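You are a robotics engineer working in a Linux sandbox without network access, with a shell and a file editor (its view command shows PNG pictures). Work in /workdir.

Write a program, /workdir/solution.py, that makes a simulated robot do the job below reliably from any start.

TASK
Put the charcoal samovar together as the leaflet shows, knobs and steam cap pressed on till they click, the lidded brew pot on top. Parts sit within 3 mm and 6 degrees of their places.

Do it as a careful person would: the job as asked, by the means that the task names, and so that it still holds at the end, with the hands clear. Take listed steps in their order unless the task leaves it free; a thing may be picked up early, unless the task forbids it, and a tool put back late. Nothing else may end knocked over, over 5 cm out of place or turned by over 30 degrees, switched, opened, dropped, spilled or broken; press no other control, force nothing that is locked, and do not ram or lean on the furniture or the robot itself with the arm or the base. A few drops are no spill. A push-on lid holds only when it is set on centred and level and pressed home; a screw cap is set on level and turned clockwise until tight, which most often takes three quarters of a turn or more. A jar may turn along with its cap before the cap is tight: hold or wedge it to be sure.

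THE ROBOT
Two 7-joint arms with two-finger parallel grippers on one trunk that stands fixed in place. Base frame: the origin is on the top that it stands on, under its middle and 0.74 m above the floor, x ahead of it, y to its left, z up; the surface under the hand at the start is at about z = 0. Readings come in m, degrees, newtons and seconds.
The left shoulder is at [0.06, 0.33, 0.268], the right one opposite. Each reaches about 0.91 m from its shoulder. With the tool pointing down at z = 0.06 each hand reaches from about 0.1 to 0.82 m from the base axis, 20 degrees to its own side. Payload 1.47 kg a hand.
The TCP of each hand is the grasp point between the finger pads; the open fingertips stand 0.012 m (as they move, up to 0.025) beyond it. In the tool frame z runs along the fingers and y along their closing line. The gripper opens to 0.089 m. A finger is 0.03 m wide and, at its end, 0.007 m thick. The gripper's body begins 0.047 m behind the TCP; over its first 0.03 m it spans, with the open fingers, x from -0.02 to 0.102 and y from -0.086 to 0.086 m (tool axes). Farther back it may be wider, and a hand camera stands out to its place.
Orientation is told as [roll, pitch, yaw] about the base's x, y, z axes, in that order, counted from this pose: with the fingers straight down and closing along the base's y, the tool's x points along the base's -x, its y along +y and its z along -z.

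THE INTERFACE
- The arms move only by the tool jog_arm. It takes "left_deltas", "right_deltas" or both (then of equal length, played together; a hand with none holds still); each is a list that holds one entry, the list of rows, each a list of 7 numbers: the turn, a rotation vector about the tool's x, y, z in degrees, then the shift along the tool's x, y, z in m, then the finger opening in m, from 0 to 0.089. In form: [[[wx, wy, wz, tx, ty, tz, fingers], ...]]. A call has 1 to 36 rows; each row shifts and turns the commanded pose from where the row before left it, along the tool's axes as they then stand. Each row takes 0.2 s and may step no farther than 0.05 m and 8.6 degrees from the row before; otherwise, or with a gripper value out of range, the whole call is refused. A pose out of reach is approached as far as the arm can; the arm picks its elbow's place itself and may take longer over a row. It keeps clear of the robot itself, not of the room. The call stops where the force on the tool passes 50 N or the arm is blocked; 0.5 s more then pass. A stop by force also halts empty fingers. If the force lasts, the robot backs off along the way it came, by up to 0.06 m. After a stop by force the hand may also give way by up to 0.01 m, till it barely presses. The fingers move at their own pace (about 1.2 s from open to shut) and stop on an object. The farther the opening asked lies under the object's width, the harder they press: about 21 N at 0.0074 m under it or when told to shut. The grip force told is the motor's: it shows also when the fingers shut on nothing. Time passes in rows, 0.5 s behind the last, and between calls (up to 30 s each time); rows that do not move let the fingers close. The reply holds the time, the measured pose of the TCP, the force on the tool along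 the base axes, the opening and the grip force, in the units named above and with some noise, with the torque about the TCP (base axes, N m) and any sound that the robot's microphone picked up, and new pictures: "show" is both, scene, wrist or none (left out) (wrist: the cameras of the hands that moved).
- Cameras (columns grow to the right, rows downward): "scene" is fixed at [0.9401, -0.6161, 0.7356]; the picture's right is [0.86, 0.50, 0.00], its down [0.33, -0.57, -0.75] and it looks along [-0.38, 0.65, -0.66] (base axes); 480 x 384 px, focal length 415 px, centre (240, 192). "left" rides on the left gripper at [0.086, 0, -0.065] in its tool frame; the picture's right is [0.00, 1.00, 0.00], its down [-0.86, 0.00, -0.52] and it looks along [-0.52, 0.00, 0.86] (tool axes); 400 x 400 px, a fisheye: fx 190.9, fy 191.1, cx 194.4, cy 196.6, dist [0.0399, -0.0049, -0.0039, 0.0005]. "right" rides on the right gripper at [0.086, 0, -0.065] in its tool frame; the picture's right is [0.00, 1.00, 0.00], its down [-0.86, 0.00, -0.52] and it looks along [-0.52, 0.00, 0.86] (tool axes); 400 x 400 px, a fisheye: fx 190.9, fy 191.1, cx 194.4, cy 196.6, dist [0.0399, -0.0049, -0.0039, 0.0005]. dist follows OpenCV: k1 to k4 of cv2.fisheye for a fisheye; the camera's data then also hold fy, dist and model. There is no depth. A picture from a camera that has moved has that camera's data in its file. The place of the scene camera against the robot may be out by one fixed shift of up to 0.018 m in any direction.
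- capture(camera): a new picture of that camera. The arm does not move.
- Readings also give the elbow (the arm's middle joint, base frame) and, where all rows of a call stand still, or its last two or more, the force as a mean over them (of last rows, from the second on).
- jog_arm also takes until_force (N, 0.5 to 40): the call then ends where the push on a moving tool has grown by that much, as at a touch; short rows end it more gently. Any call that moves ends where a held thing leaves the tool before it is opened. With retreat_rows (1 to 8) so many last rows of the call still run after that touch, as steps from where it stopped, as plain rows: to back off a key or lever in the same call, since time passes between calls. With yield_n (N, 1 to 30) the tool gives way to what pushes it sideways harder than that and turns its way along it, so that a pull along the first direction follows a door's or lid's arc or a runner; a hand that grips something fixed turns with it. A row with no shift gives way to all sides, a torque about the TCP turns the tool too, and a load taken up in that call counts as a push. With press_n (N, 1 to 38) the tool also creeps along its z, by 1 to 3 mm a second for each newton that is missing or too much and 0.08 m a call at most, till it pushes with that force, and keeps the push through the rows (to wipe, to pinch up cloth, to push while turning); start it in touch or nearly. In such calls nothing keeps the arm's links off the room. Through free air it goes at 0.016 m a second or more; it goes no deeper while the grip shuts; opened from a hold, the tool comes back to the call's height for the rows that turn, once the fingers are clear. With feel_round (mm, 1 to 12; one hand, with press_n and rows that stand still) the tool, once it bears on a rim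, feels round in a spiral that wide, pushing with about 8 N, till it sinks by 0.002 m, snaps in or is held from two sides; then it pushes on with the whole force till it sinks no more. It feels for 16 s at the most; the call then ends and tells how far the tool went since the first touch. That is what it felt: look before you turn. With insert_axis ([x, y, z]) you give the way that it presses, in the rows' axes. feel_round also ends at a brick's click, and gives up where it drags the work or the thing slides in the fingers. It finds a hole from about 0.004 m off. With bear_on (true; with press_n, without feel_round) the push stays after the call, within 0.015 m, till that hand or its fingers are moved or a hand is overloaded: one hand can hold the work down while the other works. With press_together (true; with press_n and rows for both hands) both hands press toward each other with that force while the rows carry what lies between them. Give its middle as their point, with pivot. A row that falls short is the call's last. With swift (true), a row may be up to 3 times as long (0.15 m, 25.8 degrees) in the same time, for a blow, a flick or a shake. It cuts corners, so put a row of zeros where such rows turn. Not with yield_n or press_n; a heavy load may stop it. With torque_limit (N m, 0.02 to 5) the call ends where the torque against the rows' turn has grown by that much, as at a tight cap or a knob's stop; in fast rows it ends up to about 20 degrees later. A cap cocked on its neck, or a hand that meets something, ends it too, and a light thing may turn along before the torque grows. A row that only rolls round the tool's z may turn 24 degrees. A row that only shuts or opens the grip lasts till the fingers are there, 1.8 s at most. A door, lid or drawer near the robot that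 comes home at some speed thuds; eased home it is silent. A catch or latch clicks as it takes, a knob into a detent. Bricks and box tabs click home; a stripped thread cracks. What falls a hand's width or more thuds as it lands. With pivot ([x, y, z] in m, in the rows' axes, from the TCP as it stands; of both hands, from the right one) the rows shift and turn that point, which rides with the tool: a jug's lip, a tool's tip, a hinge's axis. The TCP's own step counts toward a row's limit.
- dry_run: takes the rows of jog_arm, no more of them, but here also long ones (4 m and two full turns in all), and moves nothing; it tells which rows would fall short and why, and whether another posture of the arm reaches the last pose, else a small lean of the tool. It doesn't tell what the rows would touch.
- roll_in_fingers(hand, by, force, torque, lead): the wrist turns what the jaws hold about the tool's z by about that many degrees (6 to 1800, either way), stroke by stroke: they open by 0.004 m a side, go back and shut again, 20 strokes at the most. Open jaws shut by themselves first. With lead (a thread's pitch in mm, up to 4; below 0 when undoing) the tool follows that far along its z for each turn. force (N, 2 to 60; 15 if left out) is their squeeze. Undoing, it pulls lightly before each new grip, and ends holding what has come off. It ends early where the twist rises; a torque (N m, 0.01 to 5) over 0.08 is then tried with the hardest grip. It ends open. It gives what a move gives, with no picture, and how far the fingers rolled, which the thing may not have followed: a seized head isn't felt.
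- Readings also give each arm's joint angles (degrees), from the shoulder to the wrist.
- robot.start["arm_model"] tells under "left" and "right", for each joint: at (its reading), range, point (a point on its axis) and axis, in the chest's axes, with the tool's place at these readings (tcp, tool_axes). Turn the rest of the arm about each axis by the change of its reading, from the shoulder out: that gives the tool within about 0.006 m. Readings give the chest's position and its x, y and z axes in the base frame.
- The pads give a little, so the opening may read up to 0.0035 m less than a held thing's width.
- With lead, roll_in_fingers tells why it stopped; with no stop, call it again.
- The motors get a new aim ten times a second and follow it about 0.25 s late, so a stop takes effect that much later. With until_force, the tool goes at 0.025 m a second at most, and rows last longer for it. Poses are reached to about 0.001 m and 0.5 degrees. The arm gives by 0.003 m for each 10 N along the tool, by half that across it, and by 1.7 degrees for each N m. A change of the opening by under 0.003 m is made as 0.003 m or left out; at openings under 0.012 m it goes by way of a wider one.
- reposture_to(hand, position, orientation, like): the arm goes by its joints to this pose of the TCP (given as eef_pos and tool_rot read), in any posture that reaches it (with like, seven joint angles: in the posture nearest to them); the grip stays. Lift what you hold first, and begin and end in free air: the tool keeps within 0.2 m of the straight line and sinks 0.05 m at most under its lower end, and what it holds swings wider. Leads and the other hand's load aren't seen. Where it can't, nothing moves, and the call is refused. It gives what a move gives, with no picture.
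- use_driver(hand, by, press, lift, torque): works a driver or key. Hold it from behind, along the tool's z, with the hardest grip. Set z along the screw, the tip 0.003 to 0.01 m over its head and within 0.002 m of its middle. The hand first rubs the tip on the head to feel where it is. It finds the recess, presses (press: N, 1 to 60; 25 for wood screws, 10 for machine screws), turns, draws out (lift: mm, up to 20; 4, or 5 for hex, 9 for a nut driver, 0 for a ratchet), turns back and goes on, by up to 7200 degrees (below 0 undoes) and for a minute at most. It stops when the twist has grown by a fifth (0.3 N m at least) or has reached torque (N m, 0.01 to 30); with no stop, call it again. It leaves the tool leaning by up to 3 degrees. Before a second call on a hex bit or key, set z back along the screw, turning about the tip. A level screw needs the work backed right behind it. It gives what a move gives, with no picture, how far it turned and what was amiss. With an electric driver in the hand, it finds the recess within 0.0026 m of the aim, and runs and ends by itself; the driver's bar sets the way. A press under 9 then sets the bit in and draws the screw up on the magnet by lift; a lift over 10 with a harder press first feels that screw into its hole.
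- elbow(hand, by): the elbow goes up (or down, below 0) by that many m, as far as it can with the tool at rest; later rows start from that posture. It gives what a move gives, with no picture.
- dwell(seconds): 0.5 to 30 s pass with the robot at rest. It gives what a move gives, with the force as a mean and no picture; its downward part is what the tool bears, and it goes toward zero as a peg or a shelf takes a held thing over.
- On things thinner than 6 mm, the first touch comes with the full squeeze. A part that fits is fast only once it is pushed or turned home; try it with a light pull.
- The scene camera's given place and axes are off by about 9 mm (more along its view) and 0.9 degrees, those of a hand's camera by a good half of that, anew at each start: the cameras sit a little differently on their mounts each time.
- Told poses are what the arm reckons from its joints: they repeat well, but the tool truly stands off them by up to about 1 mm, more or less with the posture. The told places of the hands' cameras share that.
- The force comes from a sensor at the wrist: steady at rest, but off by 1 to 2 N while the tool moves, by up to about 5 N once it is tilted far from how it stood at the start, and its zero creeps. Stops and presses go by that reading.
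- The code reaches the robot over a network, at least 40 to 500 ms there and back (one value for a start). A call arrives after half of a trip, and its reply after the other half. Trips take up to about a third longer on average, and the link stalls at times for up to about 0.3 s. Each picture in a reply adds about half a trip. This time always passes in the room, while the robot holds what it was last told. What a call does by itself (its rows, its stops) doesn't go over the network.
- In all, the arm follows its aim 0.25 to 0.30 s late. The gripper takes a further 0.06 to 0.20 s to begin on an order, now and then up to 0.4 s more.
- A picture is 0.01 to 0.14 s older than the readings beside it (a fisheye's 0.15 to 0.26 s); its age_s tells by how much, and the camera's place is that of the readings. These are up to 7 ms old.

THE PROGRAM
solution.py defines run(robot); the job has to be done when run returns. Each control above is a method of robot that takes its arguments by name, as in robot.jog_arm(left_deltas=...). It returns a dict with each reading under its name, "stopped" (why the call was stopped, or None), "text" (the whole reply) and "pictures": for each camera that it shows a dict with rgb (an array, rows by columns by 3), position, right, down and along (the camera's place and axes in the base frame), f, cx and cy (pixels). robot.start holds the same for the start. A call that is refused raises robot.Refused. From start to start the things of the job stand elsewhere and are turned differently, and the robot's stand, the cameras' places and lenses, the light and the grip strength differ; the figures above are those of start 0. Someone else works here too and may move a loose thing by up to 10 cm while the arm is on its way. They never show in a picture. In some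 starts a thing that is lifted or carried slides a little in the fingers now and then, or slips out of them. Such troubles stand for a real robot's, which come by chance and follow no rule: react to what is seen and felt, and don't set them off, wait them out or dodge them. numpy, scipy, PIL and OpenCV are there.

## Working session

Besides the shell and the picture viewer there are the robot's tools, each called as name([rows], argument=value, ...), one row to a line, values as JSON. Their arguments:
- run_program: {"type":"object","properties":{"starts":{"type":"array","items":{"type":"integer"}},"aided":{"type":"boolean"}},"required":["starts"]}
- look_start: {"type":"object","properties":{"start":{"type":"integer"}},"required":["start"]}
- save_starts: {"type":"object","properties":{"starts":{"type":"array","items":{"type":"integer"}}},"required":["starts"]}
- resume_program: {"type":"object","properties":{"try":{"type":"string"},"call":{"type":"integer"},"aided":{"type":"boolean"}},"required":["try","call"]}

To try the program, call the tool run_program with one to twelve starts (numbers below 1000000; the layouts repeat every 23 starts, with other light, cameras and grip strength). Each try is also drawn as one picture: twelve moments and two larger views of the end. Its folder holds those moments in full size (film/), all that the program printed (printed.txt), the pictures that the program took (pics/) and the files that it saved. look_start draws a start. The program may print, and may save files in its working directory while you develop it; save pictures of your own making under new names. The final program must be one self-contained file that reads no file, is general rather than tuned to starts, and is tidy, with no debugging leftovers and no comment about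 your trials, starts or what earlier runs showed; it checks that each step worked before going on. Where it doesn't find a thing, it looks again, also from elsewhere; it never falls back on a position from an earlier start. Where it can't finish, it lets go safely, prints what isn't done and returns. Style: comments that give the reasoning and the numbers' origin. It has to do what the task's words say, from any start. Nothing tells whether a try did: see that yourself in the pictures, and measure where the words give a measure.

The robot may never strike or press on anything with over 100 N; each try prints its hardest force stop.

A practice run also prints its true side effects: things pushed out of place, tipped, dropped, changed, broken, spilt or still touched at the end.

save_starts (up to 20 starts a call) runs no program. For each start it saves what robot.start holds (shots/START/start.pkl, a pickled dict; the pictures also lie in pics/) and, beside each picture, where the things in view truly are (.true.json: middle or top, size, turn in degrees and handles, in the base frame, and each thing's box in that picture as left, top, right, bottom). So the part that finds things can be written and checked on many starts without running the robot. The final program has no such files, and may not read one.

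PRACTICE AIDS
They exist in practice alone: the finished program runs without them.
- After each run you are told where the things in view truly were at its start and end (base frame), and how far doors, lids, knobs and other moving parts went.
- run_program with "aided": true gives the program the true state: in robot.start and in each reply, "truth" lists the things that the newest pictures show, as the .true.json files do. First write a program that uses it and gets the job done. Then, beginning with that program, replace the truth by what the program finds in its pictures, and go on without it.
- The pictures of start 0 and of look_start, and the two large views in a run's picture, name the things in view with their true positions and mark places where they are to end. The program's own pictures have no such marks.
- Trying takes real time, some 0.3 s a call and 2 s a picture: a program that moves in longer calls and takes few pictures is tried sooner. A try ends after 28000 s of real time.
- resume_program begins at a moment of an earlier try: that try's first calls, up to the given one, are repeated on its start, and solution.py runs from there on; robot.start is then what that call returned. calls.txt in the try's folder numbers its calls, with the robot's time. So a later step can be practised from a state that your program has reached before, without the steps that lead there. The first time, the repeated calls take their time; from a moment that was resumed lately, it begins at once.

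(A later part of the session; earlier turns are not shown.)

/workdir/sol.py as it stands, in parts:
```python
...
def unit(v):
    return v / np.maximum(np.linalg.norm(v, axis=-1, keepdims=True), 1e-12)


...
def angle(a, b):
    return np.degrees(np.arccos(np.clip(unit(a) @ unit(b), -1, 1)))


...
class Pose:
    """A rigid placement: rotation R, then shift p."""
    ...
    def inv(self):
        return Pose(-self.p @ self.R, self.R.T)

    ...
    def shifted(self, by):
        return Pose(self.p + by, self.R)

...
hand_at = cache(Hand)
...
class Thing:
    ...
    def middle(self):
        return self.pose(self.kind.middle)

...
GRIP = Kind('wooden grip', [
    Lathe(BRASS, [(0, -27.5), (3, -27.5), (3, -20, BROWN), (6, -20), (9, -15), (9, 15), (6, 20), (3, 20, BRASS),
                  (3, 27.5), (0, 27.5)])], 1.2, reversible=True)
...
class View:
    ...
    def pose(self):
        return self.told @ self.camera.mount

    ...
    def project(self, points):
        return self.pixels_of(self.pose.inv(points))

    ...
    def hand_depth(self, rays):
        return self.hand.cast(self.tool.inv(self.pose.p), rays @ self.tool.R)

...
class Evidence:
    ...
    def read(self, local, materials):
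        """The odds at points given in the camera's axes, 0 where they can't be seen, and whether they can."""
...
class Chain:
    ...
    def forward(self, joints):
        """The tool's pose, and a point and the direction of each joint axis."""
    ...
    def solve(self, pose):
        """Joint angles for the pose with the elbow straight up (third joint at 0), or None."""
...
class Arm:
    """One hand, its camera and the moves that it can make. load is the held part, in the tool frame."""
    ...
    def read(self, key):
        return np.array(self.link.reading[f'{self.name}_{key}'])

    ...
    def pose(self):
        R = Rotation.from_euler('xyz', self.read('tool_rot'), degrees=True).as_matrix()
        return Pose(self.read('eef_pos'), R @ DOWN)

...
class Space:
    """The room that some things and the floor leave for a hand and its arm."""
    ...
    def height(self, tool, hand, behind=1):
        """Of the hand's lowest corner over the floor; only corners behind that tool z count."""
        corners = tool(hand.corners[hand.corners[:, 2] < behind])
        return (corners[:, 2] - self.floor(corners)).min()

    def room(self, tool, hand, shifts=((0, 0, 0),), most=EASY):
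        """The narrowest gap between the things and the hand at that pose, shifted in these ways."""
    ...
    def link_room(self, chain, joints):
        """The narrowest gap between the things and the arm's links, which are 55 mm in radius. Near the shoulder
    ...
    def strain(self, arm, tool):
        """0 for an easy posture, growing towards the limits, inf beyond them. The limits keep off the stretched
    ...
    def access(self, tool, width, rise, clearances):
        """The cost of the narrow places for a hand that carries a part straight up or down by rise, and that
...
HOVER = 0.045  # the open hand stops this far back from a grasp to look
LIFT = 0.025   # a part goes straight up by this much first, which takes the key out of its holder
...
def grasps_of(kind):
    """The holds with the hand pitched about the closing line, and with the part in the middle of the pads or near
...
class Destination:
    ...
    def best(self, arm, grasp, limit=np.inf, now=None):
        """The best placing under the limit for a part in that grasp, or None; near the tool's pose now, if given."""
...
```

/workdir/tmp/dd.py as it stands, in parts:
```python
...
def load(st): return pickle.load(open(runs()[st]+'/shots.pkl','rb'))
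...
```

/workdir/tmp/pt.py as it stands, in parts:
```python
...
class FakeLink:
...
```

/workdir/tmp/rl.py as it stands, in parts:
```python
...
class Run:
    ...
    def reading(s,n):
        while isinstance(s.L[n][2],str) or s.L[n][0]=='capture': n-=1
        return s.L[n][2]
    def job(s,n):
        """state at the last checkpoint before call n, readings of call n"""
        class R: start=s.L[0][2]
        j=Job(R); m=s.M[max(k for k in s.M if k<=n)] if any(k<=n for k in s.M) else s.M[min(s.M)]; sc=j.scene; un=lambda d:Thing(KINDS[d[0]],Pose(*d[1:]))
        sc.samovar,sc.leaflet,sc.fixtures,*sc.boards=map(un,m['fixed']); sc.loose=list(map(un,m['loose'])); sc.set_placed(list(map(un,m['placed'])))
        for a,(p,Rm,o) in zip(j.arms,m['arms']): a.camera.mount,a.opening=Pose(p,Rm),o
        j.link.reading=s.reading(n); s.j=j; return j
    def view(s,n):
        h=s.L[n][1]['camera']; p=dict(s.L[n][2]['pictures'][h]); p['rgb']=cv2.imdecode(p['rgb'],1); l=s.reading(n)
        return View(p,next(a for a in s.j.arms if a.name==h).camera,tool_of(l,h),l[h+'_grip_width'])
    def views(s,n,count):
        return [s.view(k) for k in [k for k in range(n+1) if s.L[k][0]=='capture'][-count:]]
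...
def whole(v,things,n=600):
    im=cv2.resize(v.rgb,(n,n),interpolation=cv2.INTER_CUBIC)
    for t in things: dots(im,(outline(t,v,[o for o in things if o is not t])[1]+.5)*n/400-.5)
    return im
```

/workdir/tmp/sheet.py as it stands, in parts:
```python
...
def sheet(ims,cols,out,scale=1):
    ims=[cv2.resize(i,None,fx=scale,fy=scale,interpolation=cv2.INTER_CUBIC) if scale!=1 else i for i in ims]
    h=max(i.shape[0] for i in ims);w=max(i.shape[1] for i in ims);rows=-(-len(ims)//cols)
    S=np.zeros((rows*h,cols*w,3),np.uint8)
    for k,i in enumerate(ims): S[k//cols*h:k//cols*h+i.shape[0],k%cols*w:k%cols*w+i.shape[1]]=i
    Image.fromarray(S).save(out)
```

```bash
cd /workdir; cat > tmp/g1.py <<'E'
from rl import *
np.set_printoptions(precision=1,suppress=True)
r=Run('025_start73'); j=r.job(94); sc=j.scene; part=min((p for p in sc.loose if p.kind is GRIP),key=lambda p:-p.middle[0])
print(part.middle,part.pose.axis)
space,own=sc.space(part),Space([part],sc.floor)
for arm in j.arms:
    C=Counter(); ok=[]
    for g in grasps_of(GRIP):
        tool=part.pose@g.pose; ln=angle(tool.axis,-Z)
        if ln>62: continue
        if space.height(tool,hand_at(g.width))<.0007: C['floor']+=1; continue
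        if own.room(tool,hand_at(g.width+.0015))<=0: C['own']+=1; continue
        q=arm.chain.solve(tool)
        if q is None: C['reach']+=1; continue
        s=space.strain(arm,tool)+space.strain(arm,tool.shifted(-HOVER*tool.axis)); a=space.access(tool,g.width,2*LIFT,(.02,.011,.006))
        ok.append((s,a[0],ln,g.width,q,space.link_room(arm.chain,q)))
    print(arm.name,C,len(ok)); seen=set()
    for s,a,ln,w,q,lr in sorted(ok,key=lambda o:(o[0]+o[1],o[1])):
        if (round(ln),w,round(q[6]/90)) in seen: continue
        seen.add((round(ln),w,round(q[6]/90))); print('  strain %.1f access %.1f lean %.0f w %.0f link %.0f'%(s,a,ln,w*1e3,lr*1e3),q)
        if len(seen)>12: break
v=r.views(93,3); sheet([whole(x,[part,sc.samovar],500) for x in v],3,'tmp/a.png')
E
./py tmp/g1.py; python3 - <<'E'
import pickle
s=pickle.load(open('/workdir/shots/0/start.pkl','rb')); print(s['arm_model']['right']['range'])
E
```

```text
[0.7 0.  0. ] [ 0.8 -0.6 -0. ]
left Counter({'floor': 2592, 'reach': 140}) 68
  strain inf access 0.0 lean 0 w 18 link -59 [ 24.7  71.5   0.   37.   -0.   71.6 -15.8]
  strain inf access 0.0 lean 10 w 18 link -22 [ 24.2  59.4   0.   62.    3.6  49.1 -18.4]
  strain inf access 0.0 lean 40 w 55 link -54 [ 35.9  69.9   0.   47.3 -44.2  66.7 -74.9]
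  strain inf access 0.0 lean 40 w 55 link -54 [ 36.   70.    0.   47.4 -44.2  66.7 105.3]
  strain inf access 0.0 lean 30 w 55 link -50 [ 33.2  68.8   0.   46.9 -33.3  64.5 -82.6]
  strain inf access 0.0 lean 30 w 55 link -50 [ 33.1  68.7   0.   46.9 -33.3  64.5  97.4]
  strain inf access 0.2 lean 20 w 18 link -7 [ 24.1  54.3   0.   74.8  10.4  32.2 -24.3]
  strain inf access 0.8 lean 20 w 55 link -52 [ 30.6  69.4   0.   43.8 -21.8  65.  -90.9]
  strain inf access 0.8 lean 20 w 55 link -52 [ 30.6  69.4   0.   43.8 -21.8  65.   89.2]
  strain inf access 1.2 lean 0 w 18 link -57 [ 24.7  71.1   0.   37.7  -0.   71.3 164.2]
  strain inf access 1.4 lean 50 w 55 link -64 [ 38.6  73.4   0.   44.9 -54.1  71.  111.3]
  strain inf access inf lean 30 w 18 link -19 [ 25.1  50.5   0.   86.5  28.8  15.9 -41.2]
  strain inf access inf lean 40 w 18 link -38 [ 27.7  50.2   0.   87.9  71.5   8.6 -81.2]
right Counter({'floor': 2592, 'reach': 152}) 56
  strain inf access 0.0 lean 40 w 55 link -6 [ 28.6  53.9   0.   81.3  63.7  14.9 100.8]
  strain inf access 0.0 lean 40 w 55 link -6 [ 28.6  53.8   0.   81.6  64.5  14.8 -80.1]
  strain inf access 0.0 lean 30 w 55 link -9 [ 27.1  55.1   0.   77.7  30.8  22.1 131.4]
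  strain inf access 0.0 lean 30 w 55 link -9 [ 27.1  55.1   0.   77.7  30.8  22.1 -48.6]
  strain inf access 0.8 lean 20 w 55 link -20 [ 26.4  58.7   0.   67.4  13.3  36.2 147.4]
  strain inf access 0.8 lean 20 w 55 link -20 [ 26.4  58.7   0.   67.4  13.3  36.2 -32.6]
  strain inf access 0.9 lean 10 w 55 link -46 [ 26.9  67.3   0.   48.    4.8  55.7 154.9]
  strain inf access 0.9 lean 10 w 55 link -46 [ 26.9  67.3   0.   47.9   4.8  55.7 -25.1]
  strain inf access 1.4 lean 50 w 55 link -6 [  28.    54.     0.    81.    99.8   16.6 -114.4]
  strain inf access inf lean 30 w 18 link -60 [ 35.8  71.9   0.   41.4 -32.8  63.2  90.5]
  strain inf access inf lean 40 w 18 link -57 [ 38.4  71.1   0.   45.7 -45.   62.9 100.1]
  strain inf access inf lean 50 w 18 link -63 [ 41.   72.9   0.   46.  -56.   65.8 108.3]
  strain inf access inf lean 60 w 18 link -74 [ 43.6  76.8   0.   43.5 -65.7  70.7 114.4]
[[-175.0, 175.0], [-116.0, 118.0], [-175.0, 175.0], [-3.0, 181.0], [-175.0, 175.0], [-95.0, 178.0], [-175.0, 175.0]]
```

```bash
cd /workdir; python3 - <<'E'
import pickle,numpy as np
s=pickle.load(open('/workdir/shots/0/start.pkl','rb'))
for h in ('left','right'):
    m=s['arm_model'][h]; print(h,m['at']); print(np.round(m['point'],3)); print(np.round(m['axis'],2))
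E
grep -n "stopped\|blocked" runs/018_start30/printed.txt | head -5 | cut -c1-200; ls runs/025_start73/film | head -20; cat > tmp/u1.py <<'E'
from rl import *
r=Run('025_start73'); j=r.job(94); best=[]
for n,(name,a,x) in enumerate(r.L):
    if name!='capture' or n>200: continue
    v=r.view(n); l=r.reading(n)
    for arm in j.arms:
        q=np.array(l[arm.name+'_joint angles']); P=arm.chain.forward(q)[1]; mid=P[0]+.4*(P[3]-P[0])
        px=v.project(mid); d=np.linalg.norm(px-v.centre)
        if d<165 and np.isinf(v.hand_depth(unit(mid-v.pose.p)[None]))[0]: best.append((np.linalg.norm(mid-v.pose.p),n,arm.name,a['camera'],round(d),q[:3]))
for b in sorted(best,key=lambda b:b[0])[:40]: print(b)
E
./py tmp/u1.py
```

```text
left [38.02, -14.95, -1.86, 104.03, -0.49, 90.92, -143.78]
[[0.06  0.33  0.   ]
 [0.06  0.33  0.   ]
 [0.    0.376 0.283]
 [0.042 0.347 0.297]
 [0.317 0.146 0.38 ]
 [0.317 0.146 0.38 ]
 [0.378 0.101 0.282]]
[[ 0.    0.   -1.  ]
 [ 0.62  0.79  0.  ]
 [ 0.2  -0.16 -0.97]
 [ 0.59  0.81 -0.01]
 [-0.81  0.59 -0.02]
 [ 0.59  0.81  0.  ]
 [ 0.   -0.    1.  ]]
right [64.48, -27.03, -24.46, 111.31, -10.89, 93.74, -138.2]
[[ 0.06  -0.33   0.   ]
 [ 0.06  -0.33   0.   ]
 [ 0.003 -0.45   0.261]
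 [ 0.041 -0.421  0.283]
 [ 0.302 -0.208  0.38 ]
 [ 0.302 -0.208  0.38 ]
 [ 0.358 -0.157  0.283]]
[[ 0.    0.    1.  ]
 [-0.9   0.43  0.  ]
 [-0.2  -0.41  0.89]
 [-0.66  0.72  0.19]
 [ 0.74  0.66  0.06]
 [-0.67  0.75 -0.  ]
 [-0.   -0.   -1.  ]]
00_0s.png
01_37s.png
02_118s.png
03_169s.png
04_283s.png
05_404s.png
06_641s.png
07_903s.png
08_1120s.png
09_1309s.png
10_1625s.png
11_1818s.png
```

```bash
cd /workdir; grep -rn "blocked\|leaflet" runs/0[12]*/printed.txt | grep -v "tilt" | head -5 | cut -c1-200; cat > tmp/u2.py <<'E'
"""arm skeleton over start scene pictures"""
from pt import *
ims=[]
for st in map(int,sys.argv[1:]):
    link=FakeLink(st); p=link.reading['pictures']['scene']; K=5
    C=Pose(p['position'],np.column_stack([p[k] for k in('right','down','along')]))
    pr=lambda x:(lambda l:l[...,:2]/l[...,2:]*p['f']+(p['cx'],p['cy']))(C.inv(x))
    im=cv2.resize(p['rgb'],None,fx=K,fy=K,interpolation=cv2.INTER_CUBIC)
    for h in('left','right'):
        arm=Arm(link,h); q=arm.read('joint angles'); _,P,A=arm.chain.forward(q); up=unit(P[2]-P[0]); side=A[1]; f=np.cross(side,up)
        for s in (0,.05,.1,.15,.2,.25):
            for o in (-.1,-.05,0,.05,.1):
                x=(pr(P[0]+s*up+o*side)+.5)*K; cv2.circle(im,tuple(int(a) for a in x),3,(255,0,0) if o>0 else (0,0,255) if o<0 else (0,160,0),-1)
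        print(st,h,q[:3])
    ims.append(im[:1000,:1000])
sheet(ims,2,'tmp/a.png')
E
./py tmp/u2.py 0 5; ls runs/007_start14/pics | head -40
```

```text
runs/019_start53/printed.txt:35:Trying again: the right arm was stopped: stopped in row 10 (right hand): the arm was blocked (upper arm on something outside); the commanded pose is now the measured on
runs/019_start53/printed.txt:36:Trying again: the right arm was stopped: stopped in row 5 (right hand): the arm was blocked (upper arm on something outside); the commanded pose is now the measured one
runs/020_start10/printed.txt:2:PROBE right -20 54 [-20.5, 52.5, 1.1, 45.1, -1.8, 35.3, 0.9] stopped in row 5 (right hand): the arm was blocked (upper arm on something outside); the commanded pose is n
runs/020_start10/printed.txt:3:right -20 the right arm was stopped: stopped (right hand): the arm was blocked (upper arm on something outside); the commanded pose is now the measured one
runs/020_start10/printed.txt:4:PROBE right -10 58 [-11.2, 56.7, 2.6, 45.3, -2.4, 35.0, 0.8] stopped in row 5 (right hand): the arm was blocked (upper arm on something outside); the commanded pose is n
0 left [ 38.  -14.9  -1.9]
0 right [ 64.5 -27.  -24.5]
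5 left [ 63.6 -36.9 -25. ]
5 right [ 57.7 -20.1 -18.8]
000_left.json
000_left.png
000_right.json
000_right.png
000_scene.json
000_scene.png
008_right.json
008_right.png
009_left.json
009_left.png
012_right.json
012_right.png
013_left.json
013_left.png
017_right.json
017_right.png
018_left.json
018_left.png
021_right.json
021_right.png
022_left.json
022_left.png
026_right.json
026_right.png
027_left.json
027_left.png
030_right.json
030_right.png
031_left.json
031_left.png
035_right.json
035_right.png
036_left.json
036_left.png
039_right.json
039_right.png
040_left.json
040_left.png
044_right.json
044_right.png
```

View /workdir/tmp/a.png

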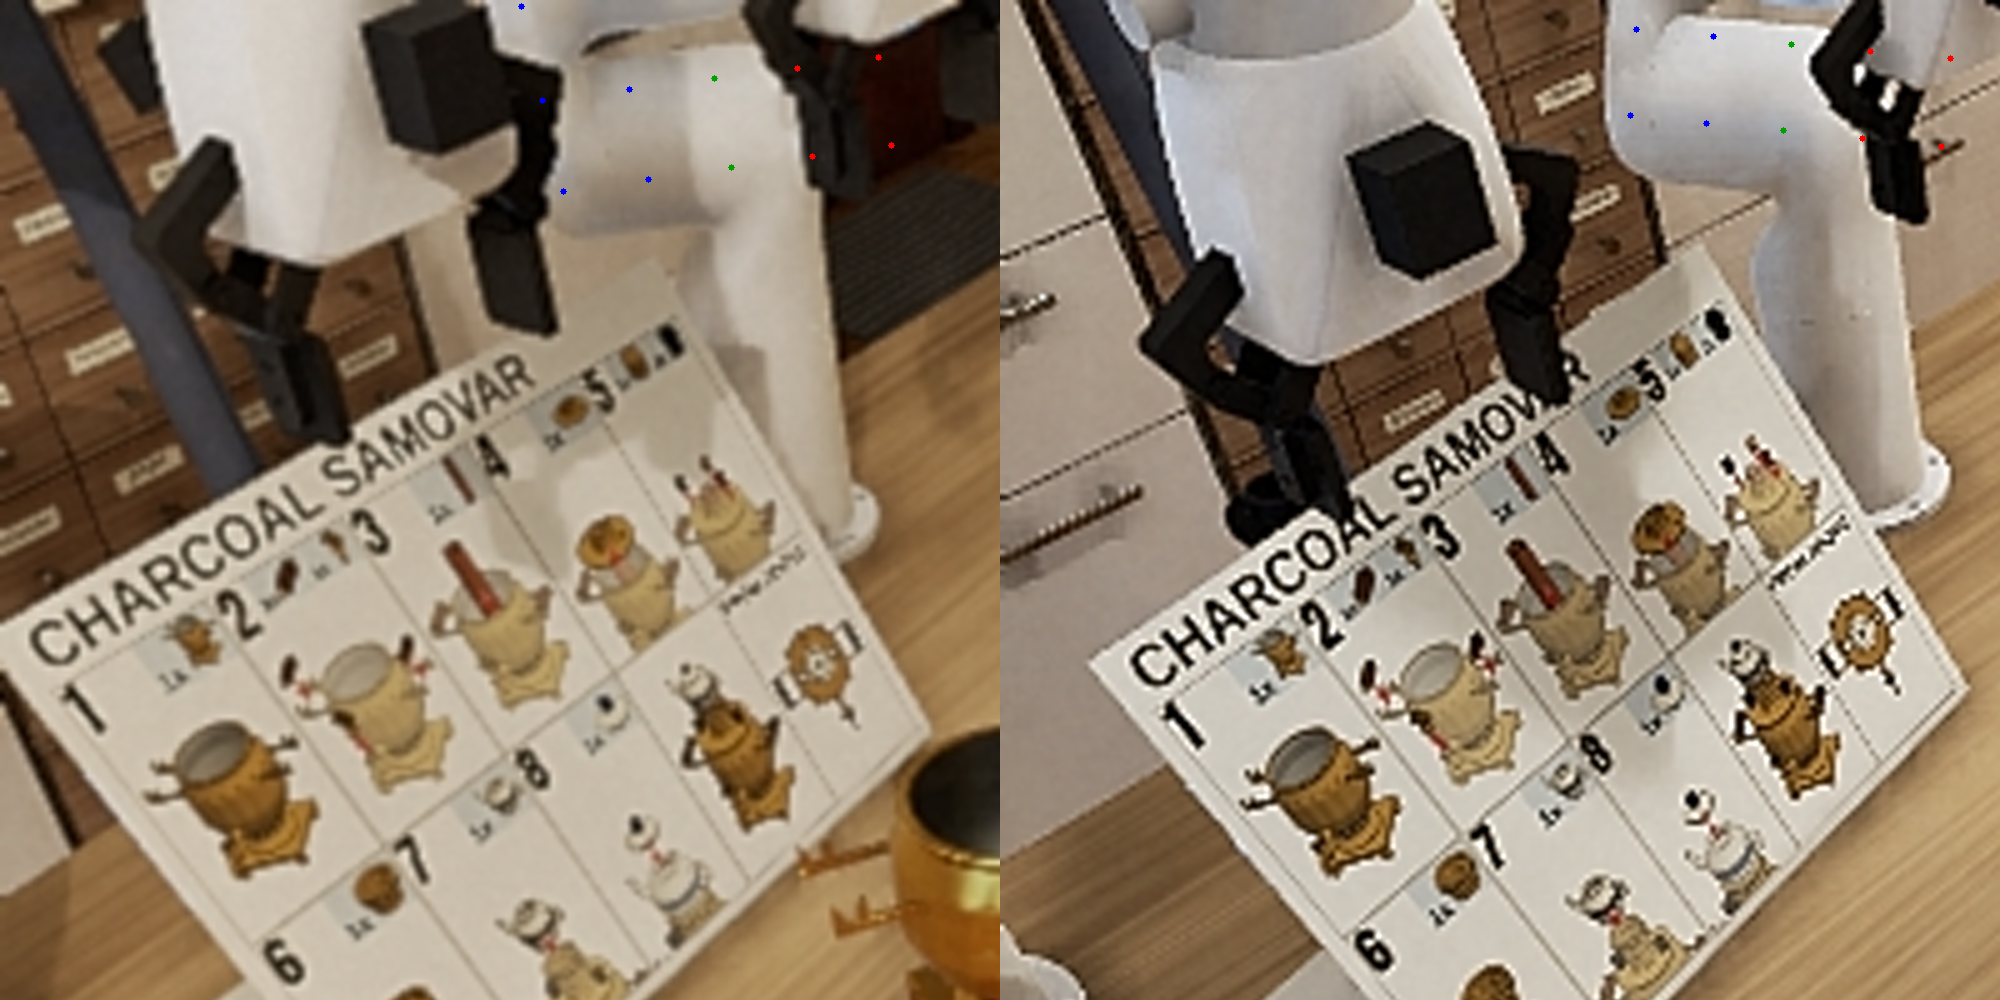

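```bash
cd /workdir; ls; wc -l src/*.py; cat src/55_scene.py
```

```text
__pycache__
build.sh
dev.py
dev.sh
dv.py
ex.py
mb.py
pics
py
runs
shots
sol.py
solution.py
src
start0
tmp
vis.py
   267 src/10_geometry.py
    65 src/20_hand.py
   145 src/30_things.py
   318 src/40_sight.py
   228 src/45_find.py
   204 src/50_arm.py
   133 src/55_scene.py
   305 src/60_plan.py
   441 src/70_job.py
  2106 total
# ---------------------------------------------------------------- what is known of the table

class Scene:
    """The things as they are believed to lie. Parts are loose, placed on the samovar, or in a hand and in no list."""

    def __init__(self):
        self.samovar = self.leaflet = self.fixtures = None
        self.boards, self.loose, self.placed = [], [], []
        self.whole = SAMOVAR

    def things(self, *but):
        known = [self.samovar, self.leaflet, self.fixtures, *self.boards, *self.loose, *self.placed]
        return [thing for thing in known if thing and thing not in but]

    @property
    def assembly(self):
        """The samovar and what is on it, as one thing."""
        return Thing(self.whole, self.samovar.pose)

    @property
    def top(self):
        return self.whole.high[2]

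    def set_placed(self, parts):
        self.placed = parts
        pieces = [piece.moved(self.samovar.pose.inv @ part.pose) for part in parts for piece in part.kind.shape.pieces]
        self.whole = Kind(SAMOVAR.name, SAMOVAR.shape.pieces + pieces, 2, period=360)

    def move_samovar(self, pose):
        for part in self.placed:
            part.pose = pose @ self.samovar.pose.inv @ part.pose
        self.samovar.pose = pose

    def ground(self, points):
        """The height of the table or board under points; or of the ring lid, on which a small part can come to lie."""
        height = np.zeros(points.shape[:-1])
        for board in self.boards:
            local = abs(board.pose.inv(points))
            height[(local[..., 0] < BOARD_HALF[0] * MM) & (local[..., 1] < BOARD_HALF[1] * MM)] = BOARD_TOP * MM
        for lid in (part for part in self.placed if part.kind is LID):
            height[span(points, lid.pose.p) < 0.045] = lid.pose.p[2] + 0.014
        return height

    def floor(self, points):
        """How low a hand may go. Before the things are found, it stays over the samovar's 0.15 m and, near the
        robot, over the leaflet's 0.265 m. Later it keeps over the tea glasses that stand beyond the left board."""
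        if not self.boards:
            return np.where(points[..., 0] < FIELD[0, 0] + 0.02, 0.275, 0.155)
        beyond = points[..., 1] > max(board.pose.p[1] for board in self.boards) + 0.26
        return np.where(beyond, 0.11, self.ground(points))

    def space(self, *but):
        return Space(self.things(*but), self.floor)


class Space:
    """The room that some things and the floor leave for a hand and its arm."""

    EASY = 0.008  # more room than this round the hand is no gain

    def __init__(self, things, floor):
        self.floor, self.strains = floor, {}
        self.points = np.asfortranarray(np.vstack([np.zeros((0, 3))] + [thing.cloud for thing in things]))
        # The leaflet is found to within a centimetre or so, and a touch high up could tip it.
        self.slack = np.concatenate([[]] + [np.minimum(thing.cloud[:, 2] / 12, 0.015) * (thing.kind is LEAFLET)
                                            for thing in things])
        # What the arm's links could meet: a sample of all that is tall, and all of the leaflet's top edge.
        self.tall = np.union1d(np.flatnonzero(self.points[:, 2] > 0.08)[::5], np.flatnonzero(self.points[:, 2] > 0.26))

    def height(self, tool, hand, behind=1):
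        """Of the hand's lowest corner over the floor; only corners behind that tool z count."""
        corners = tool(hand.corners[hand.corners[:, 2] < behind])
        return (corners[:, 2] - self.floor(corners)).min()

    def room(self, tool, hand, shifts=((0, 0, 0),), most=EASY):
        """The narrowest gap between the things and the hand at that pose, shifted in these ways."""
        shifts = np.array(shifts) @ tool.R
        local = tool.R.T @ (self.points.T - tool.p[:, None])

        def within(points, slack, low, high):
            outside = np.maximum(low[:, None] - points, points - high[:, None])
            return np.flatnonzero(np.maximum(np.maximum(*outside[:2]), outside[2]) < most + slack)

        near = within(local, self.slack, hand.low + shifts.min(0), hand.high + shifts.max(0))
        local, slack = local[:, near], self.slack[near]
        for shift in shifts:
            if most > 0:
                near = within(local, slack, hand.low + shift, hand.high + shift)
                most = (hand.distance(local[:, near].T - shift) - slack[near]).min(initial=most)
        return most

    def link_room(self, chain, joints):
        """The narrowest gap between the things and the arm's links, which are 55 mm in radius. Near the shoulder
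        the upper arm is thicker: with the second joint at 52 degrees, it comes down on the leaflet's edge there."""
        tall = self.points[self.tall]
        room = (52 - joints[1]) * 0.003 if (np.linalg.norm(tall - chain.shoulder, axis=1) < 0.18).any() else 1
        for a, b in pairwise(chain.forward(joints)[1][[0, 2, 3, 4, 6]]):
            off = tall - a
            off -= np.clip(off @ (b - a) / ((b - a) @ (b - a)), 0, 1)[:, None] * (b - a)
            room = (np.linalg.norm(off, axis=1) - self.slack[self.tall] - 0.055).min(initial=room)
        return room

    def strain(self, arm, tool):
        """0 for an easy posture, growing towards the limits, inf beyond them. The limits keep off the stretched
        elbow, the straight wrist (where the arm flips), the ends of the joints' ranges, the things and the parked
        hand. A hand that leans sideways needs some of the last joint's range to rise. Like poses share one answer."""
        key = arm.name, *np.round(tool.p / 0.01), *np.round(tool.R.ravel() / 0.03)
        if key not in self.strains:
            q = arm.chain.solve(tool)
            margins = np.array([-1] if q is None else [
                q[3] - 30, 172 - q[3], q[5] - 14, 150 - q[5], 110 - abs(q[4]), 168 - abs(q[6]) - abs(q[4]) / 2,
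                self.link_room(arm.chain, q) / MM, 220 + arm.chain.side * tool.p[1] / MM])
            self.strains[key] = np.inf if margins.min() < 0 else (np.maximum(1 - margins / 25, 0) ** 2).sum()
        return self.strains[key]

    def access(self, tool, width, rise, clearances):
        """The cost of the narrow places for a hand that carries a part straight up or down by rise, and that
        comes or goes along its fingers, opened by one of the clearances; and the best opening.
        The camera and the gripper's body, whose sizes are known less well than the fingers', keep 6 mm off the floor."""
        best = np.inf, None
        if self.height(tool, hand_at(width), behind=-0.04) < 0.006:
            return best
        carrying = self.room(tool, hand_at(width), np.arange(0, rise + MM, 0.0125)[:, None] * Z)
        for k, clearance in enumerate(clearances):
            opening = min(width + clearance, WIDE)
            room = self.room(tool, hand_at(opening), np.linspace(0, -HOVER, 4)[:, None] * tool.axis, carrying)
            # Under 3 mm, the errors of sight and a slight slide in the fingers begin to add up to a touch.
            cost = (1 - room / self.EASY) ** 2 + 2 * max(1 - room / 0.003, 0) + 0.3 * k
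            if room > 0.001 and cost < best[0]:
                best = cost, opening
            if room == carrying:
                break
        return best
```

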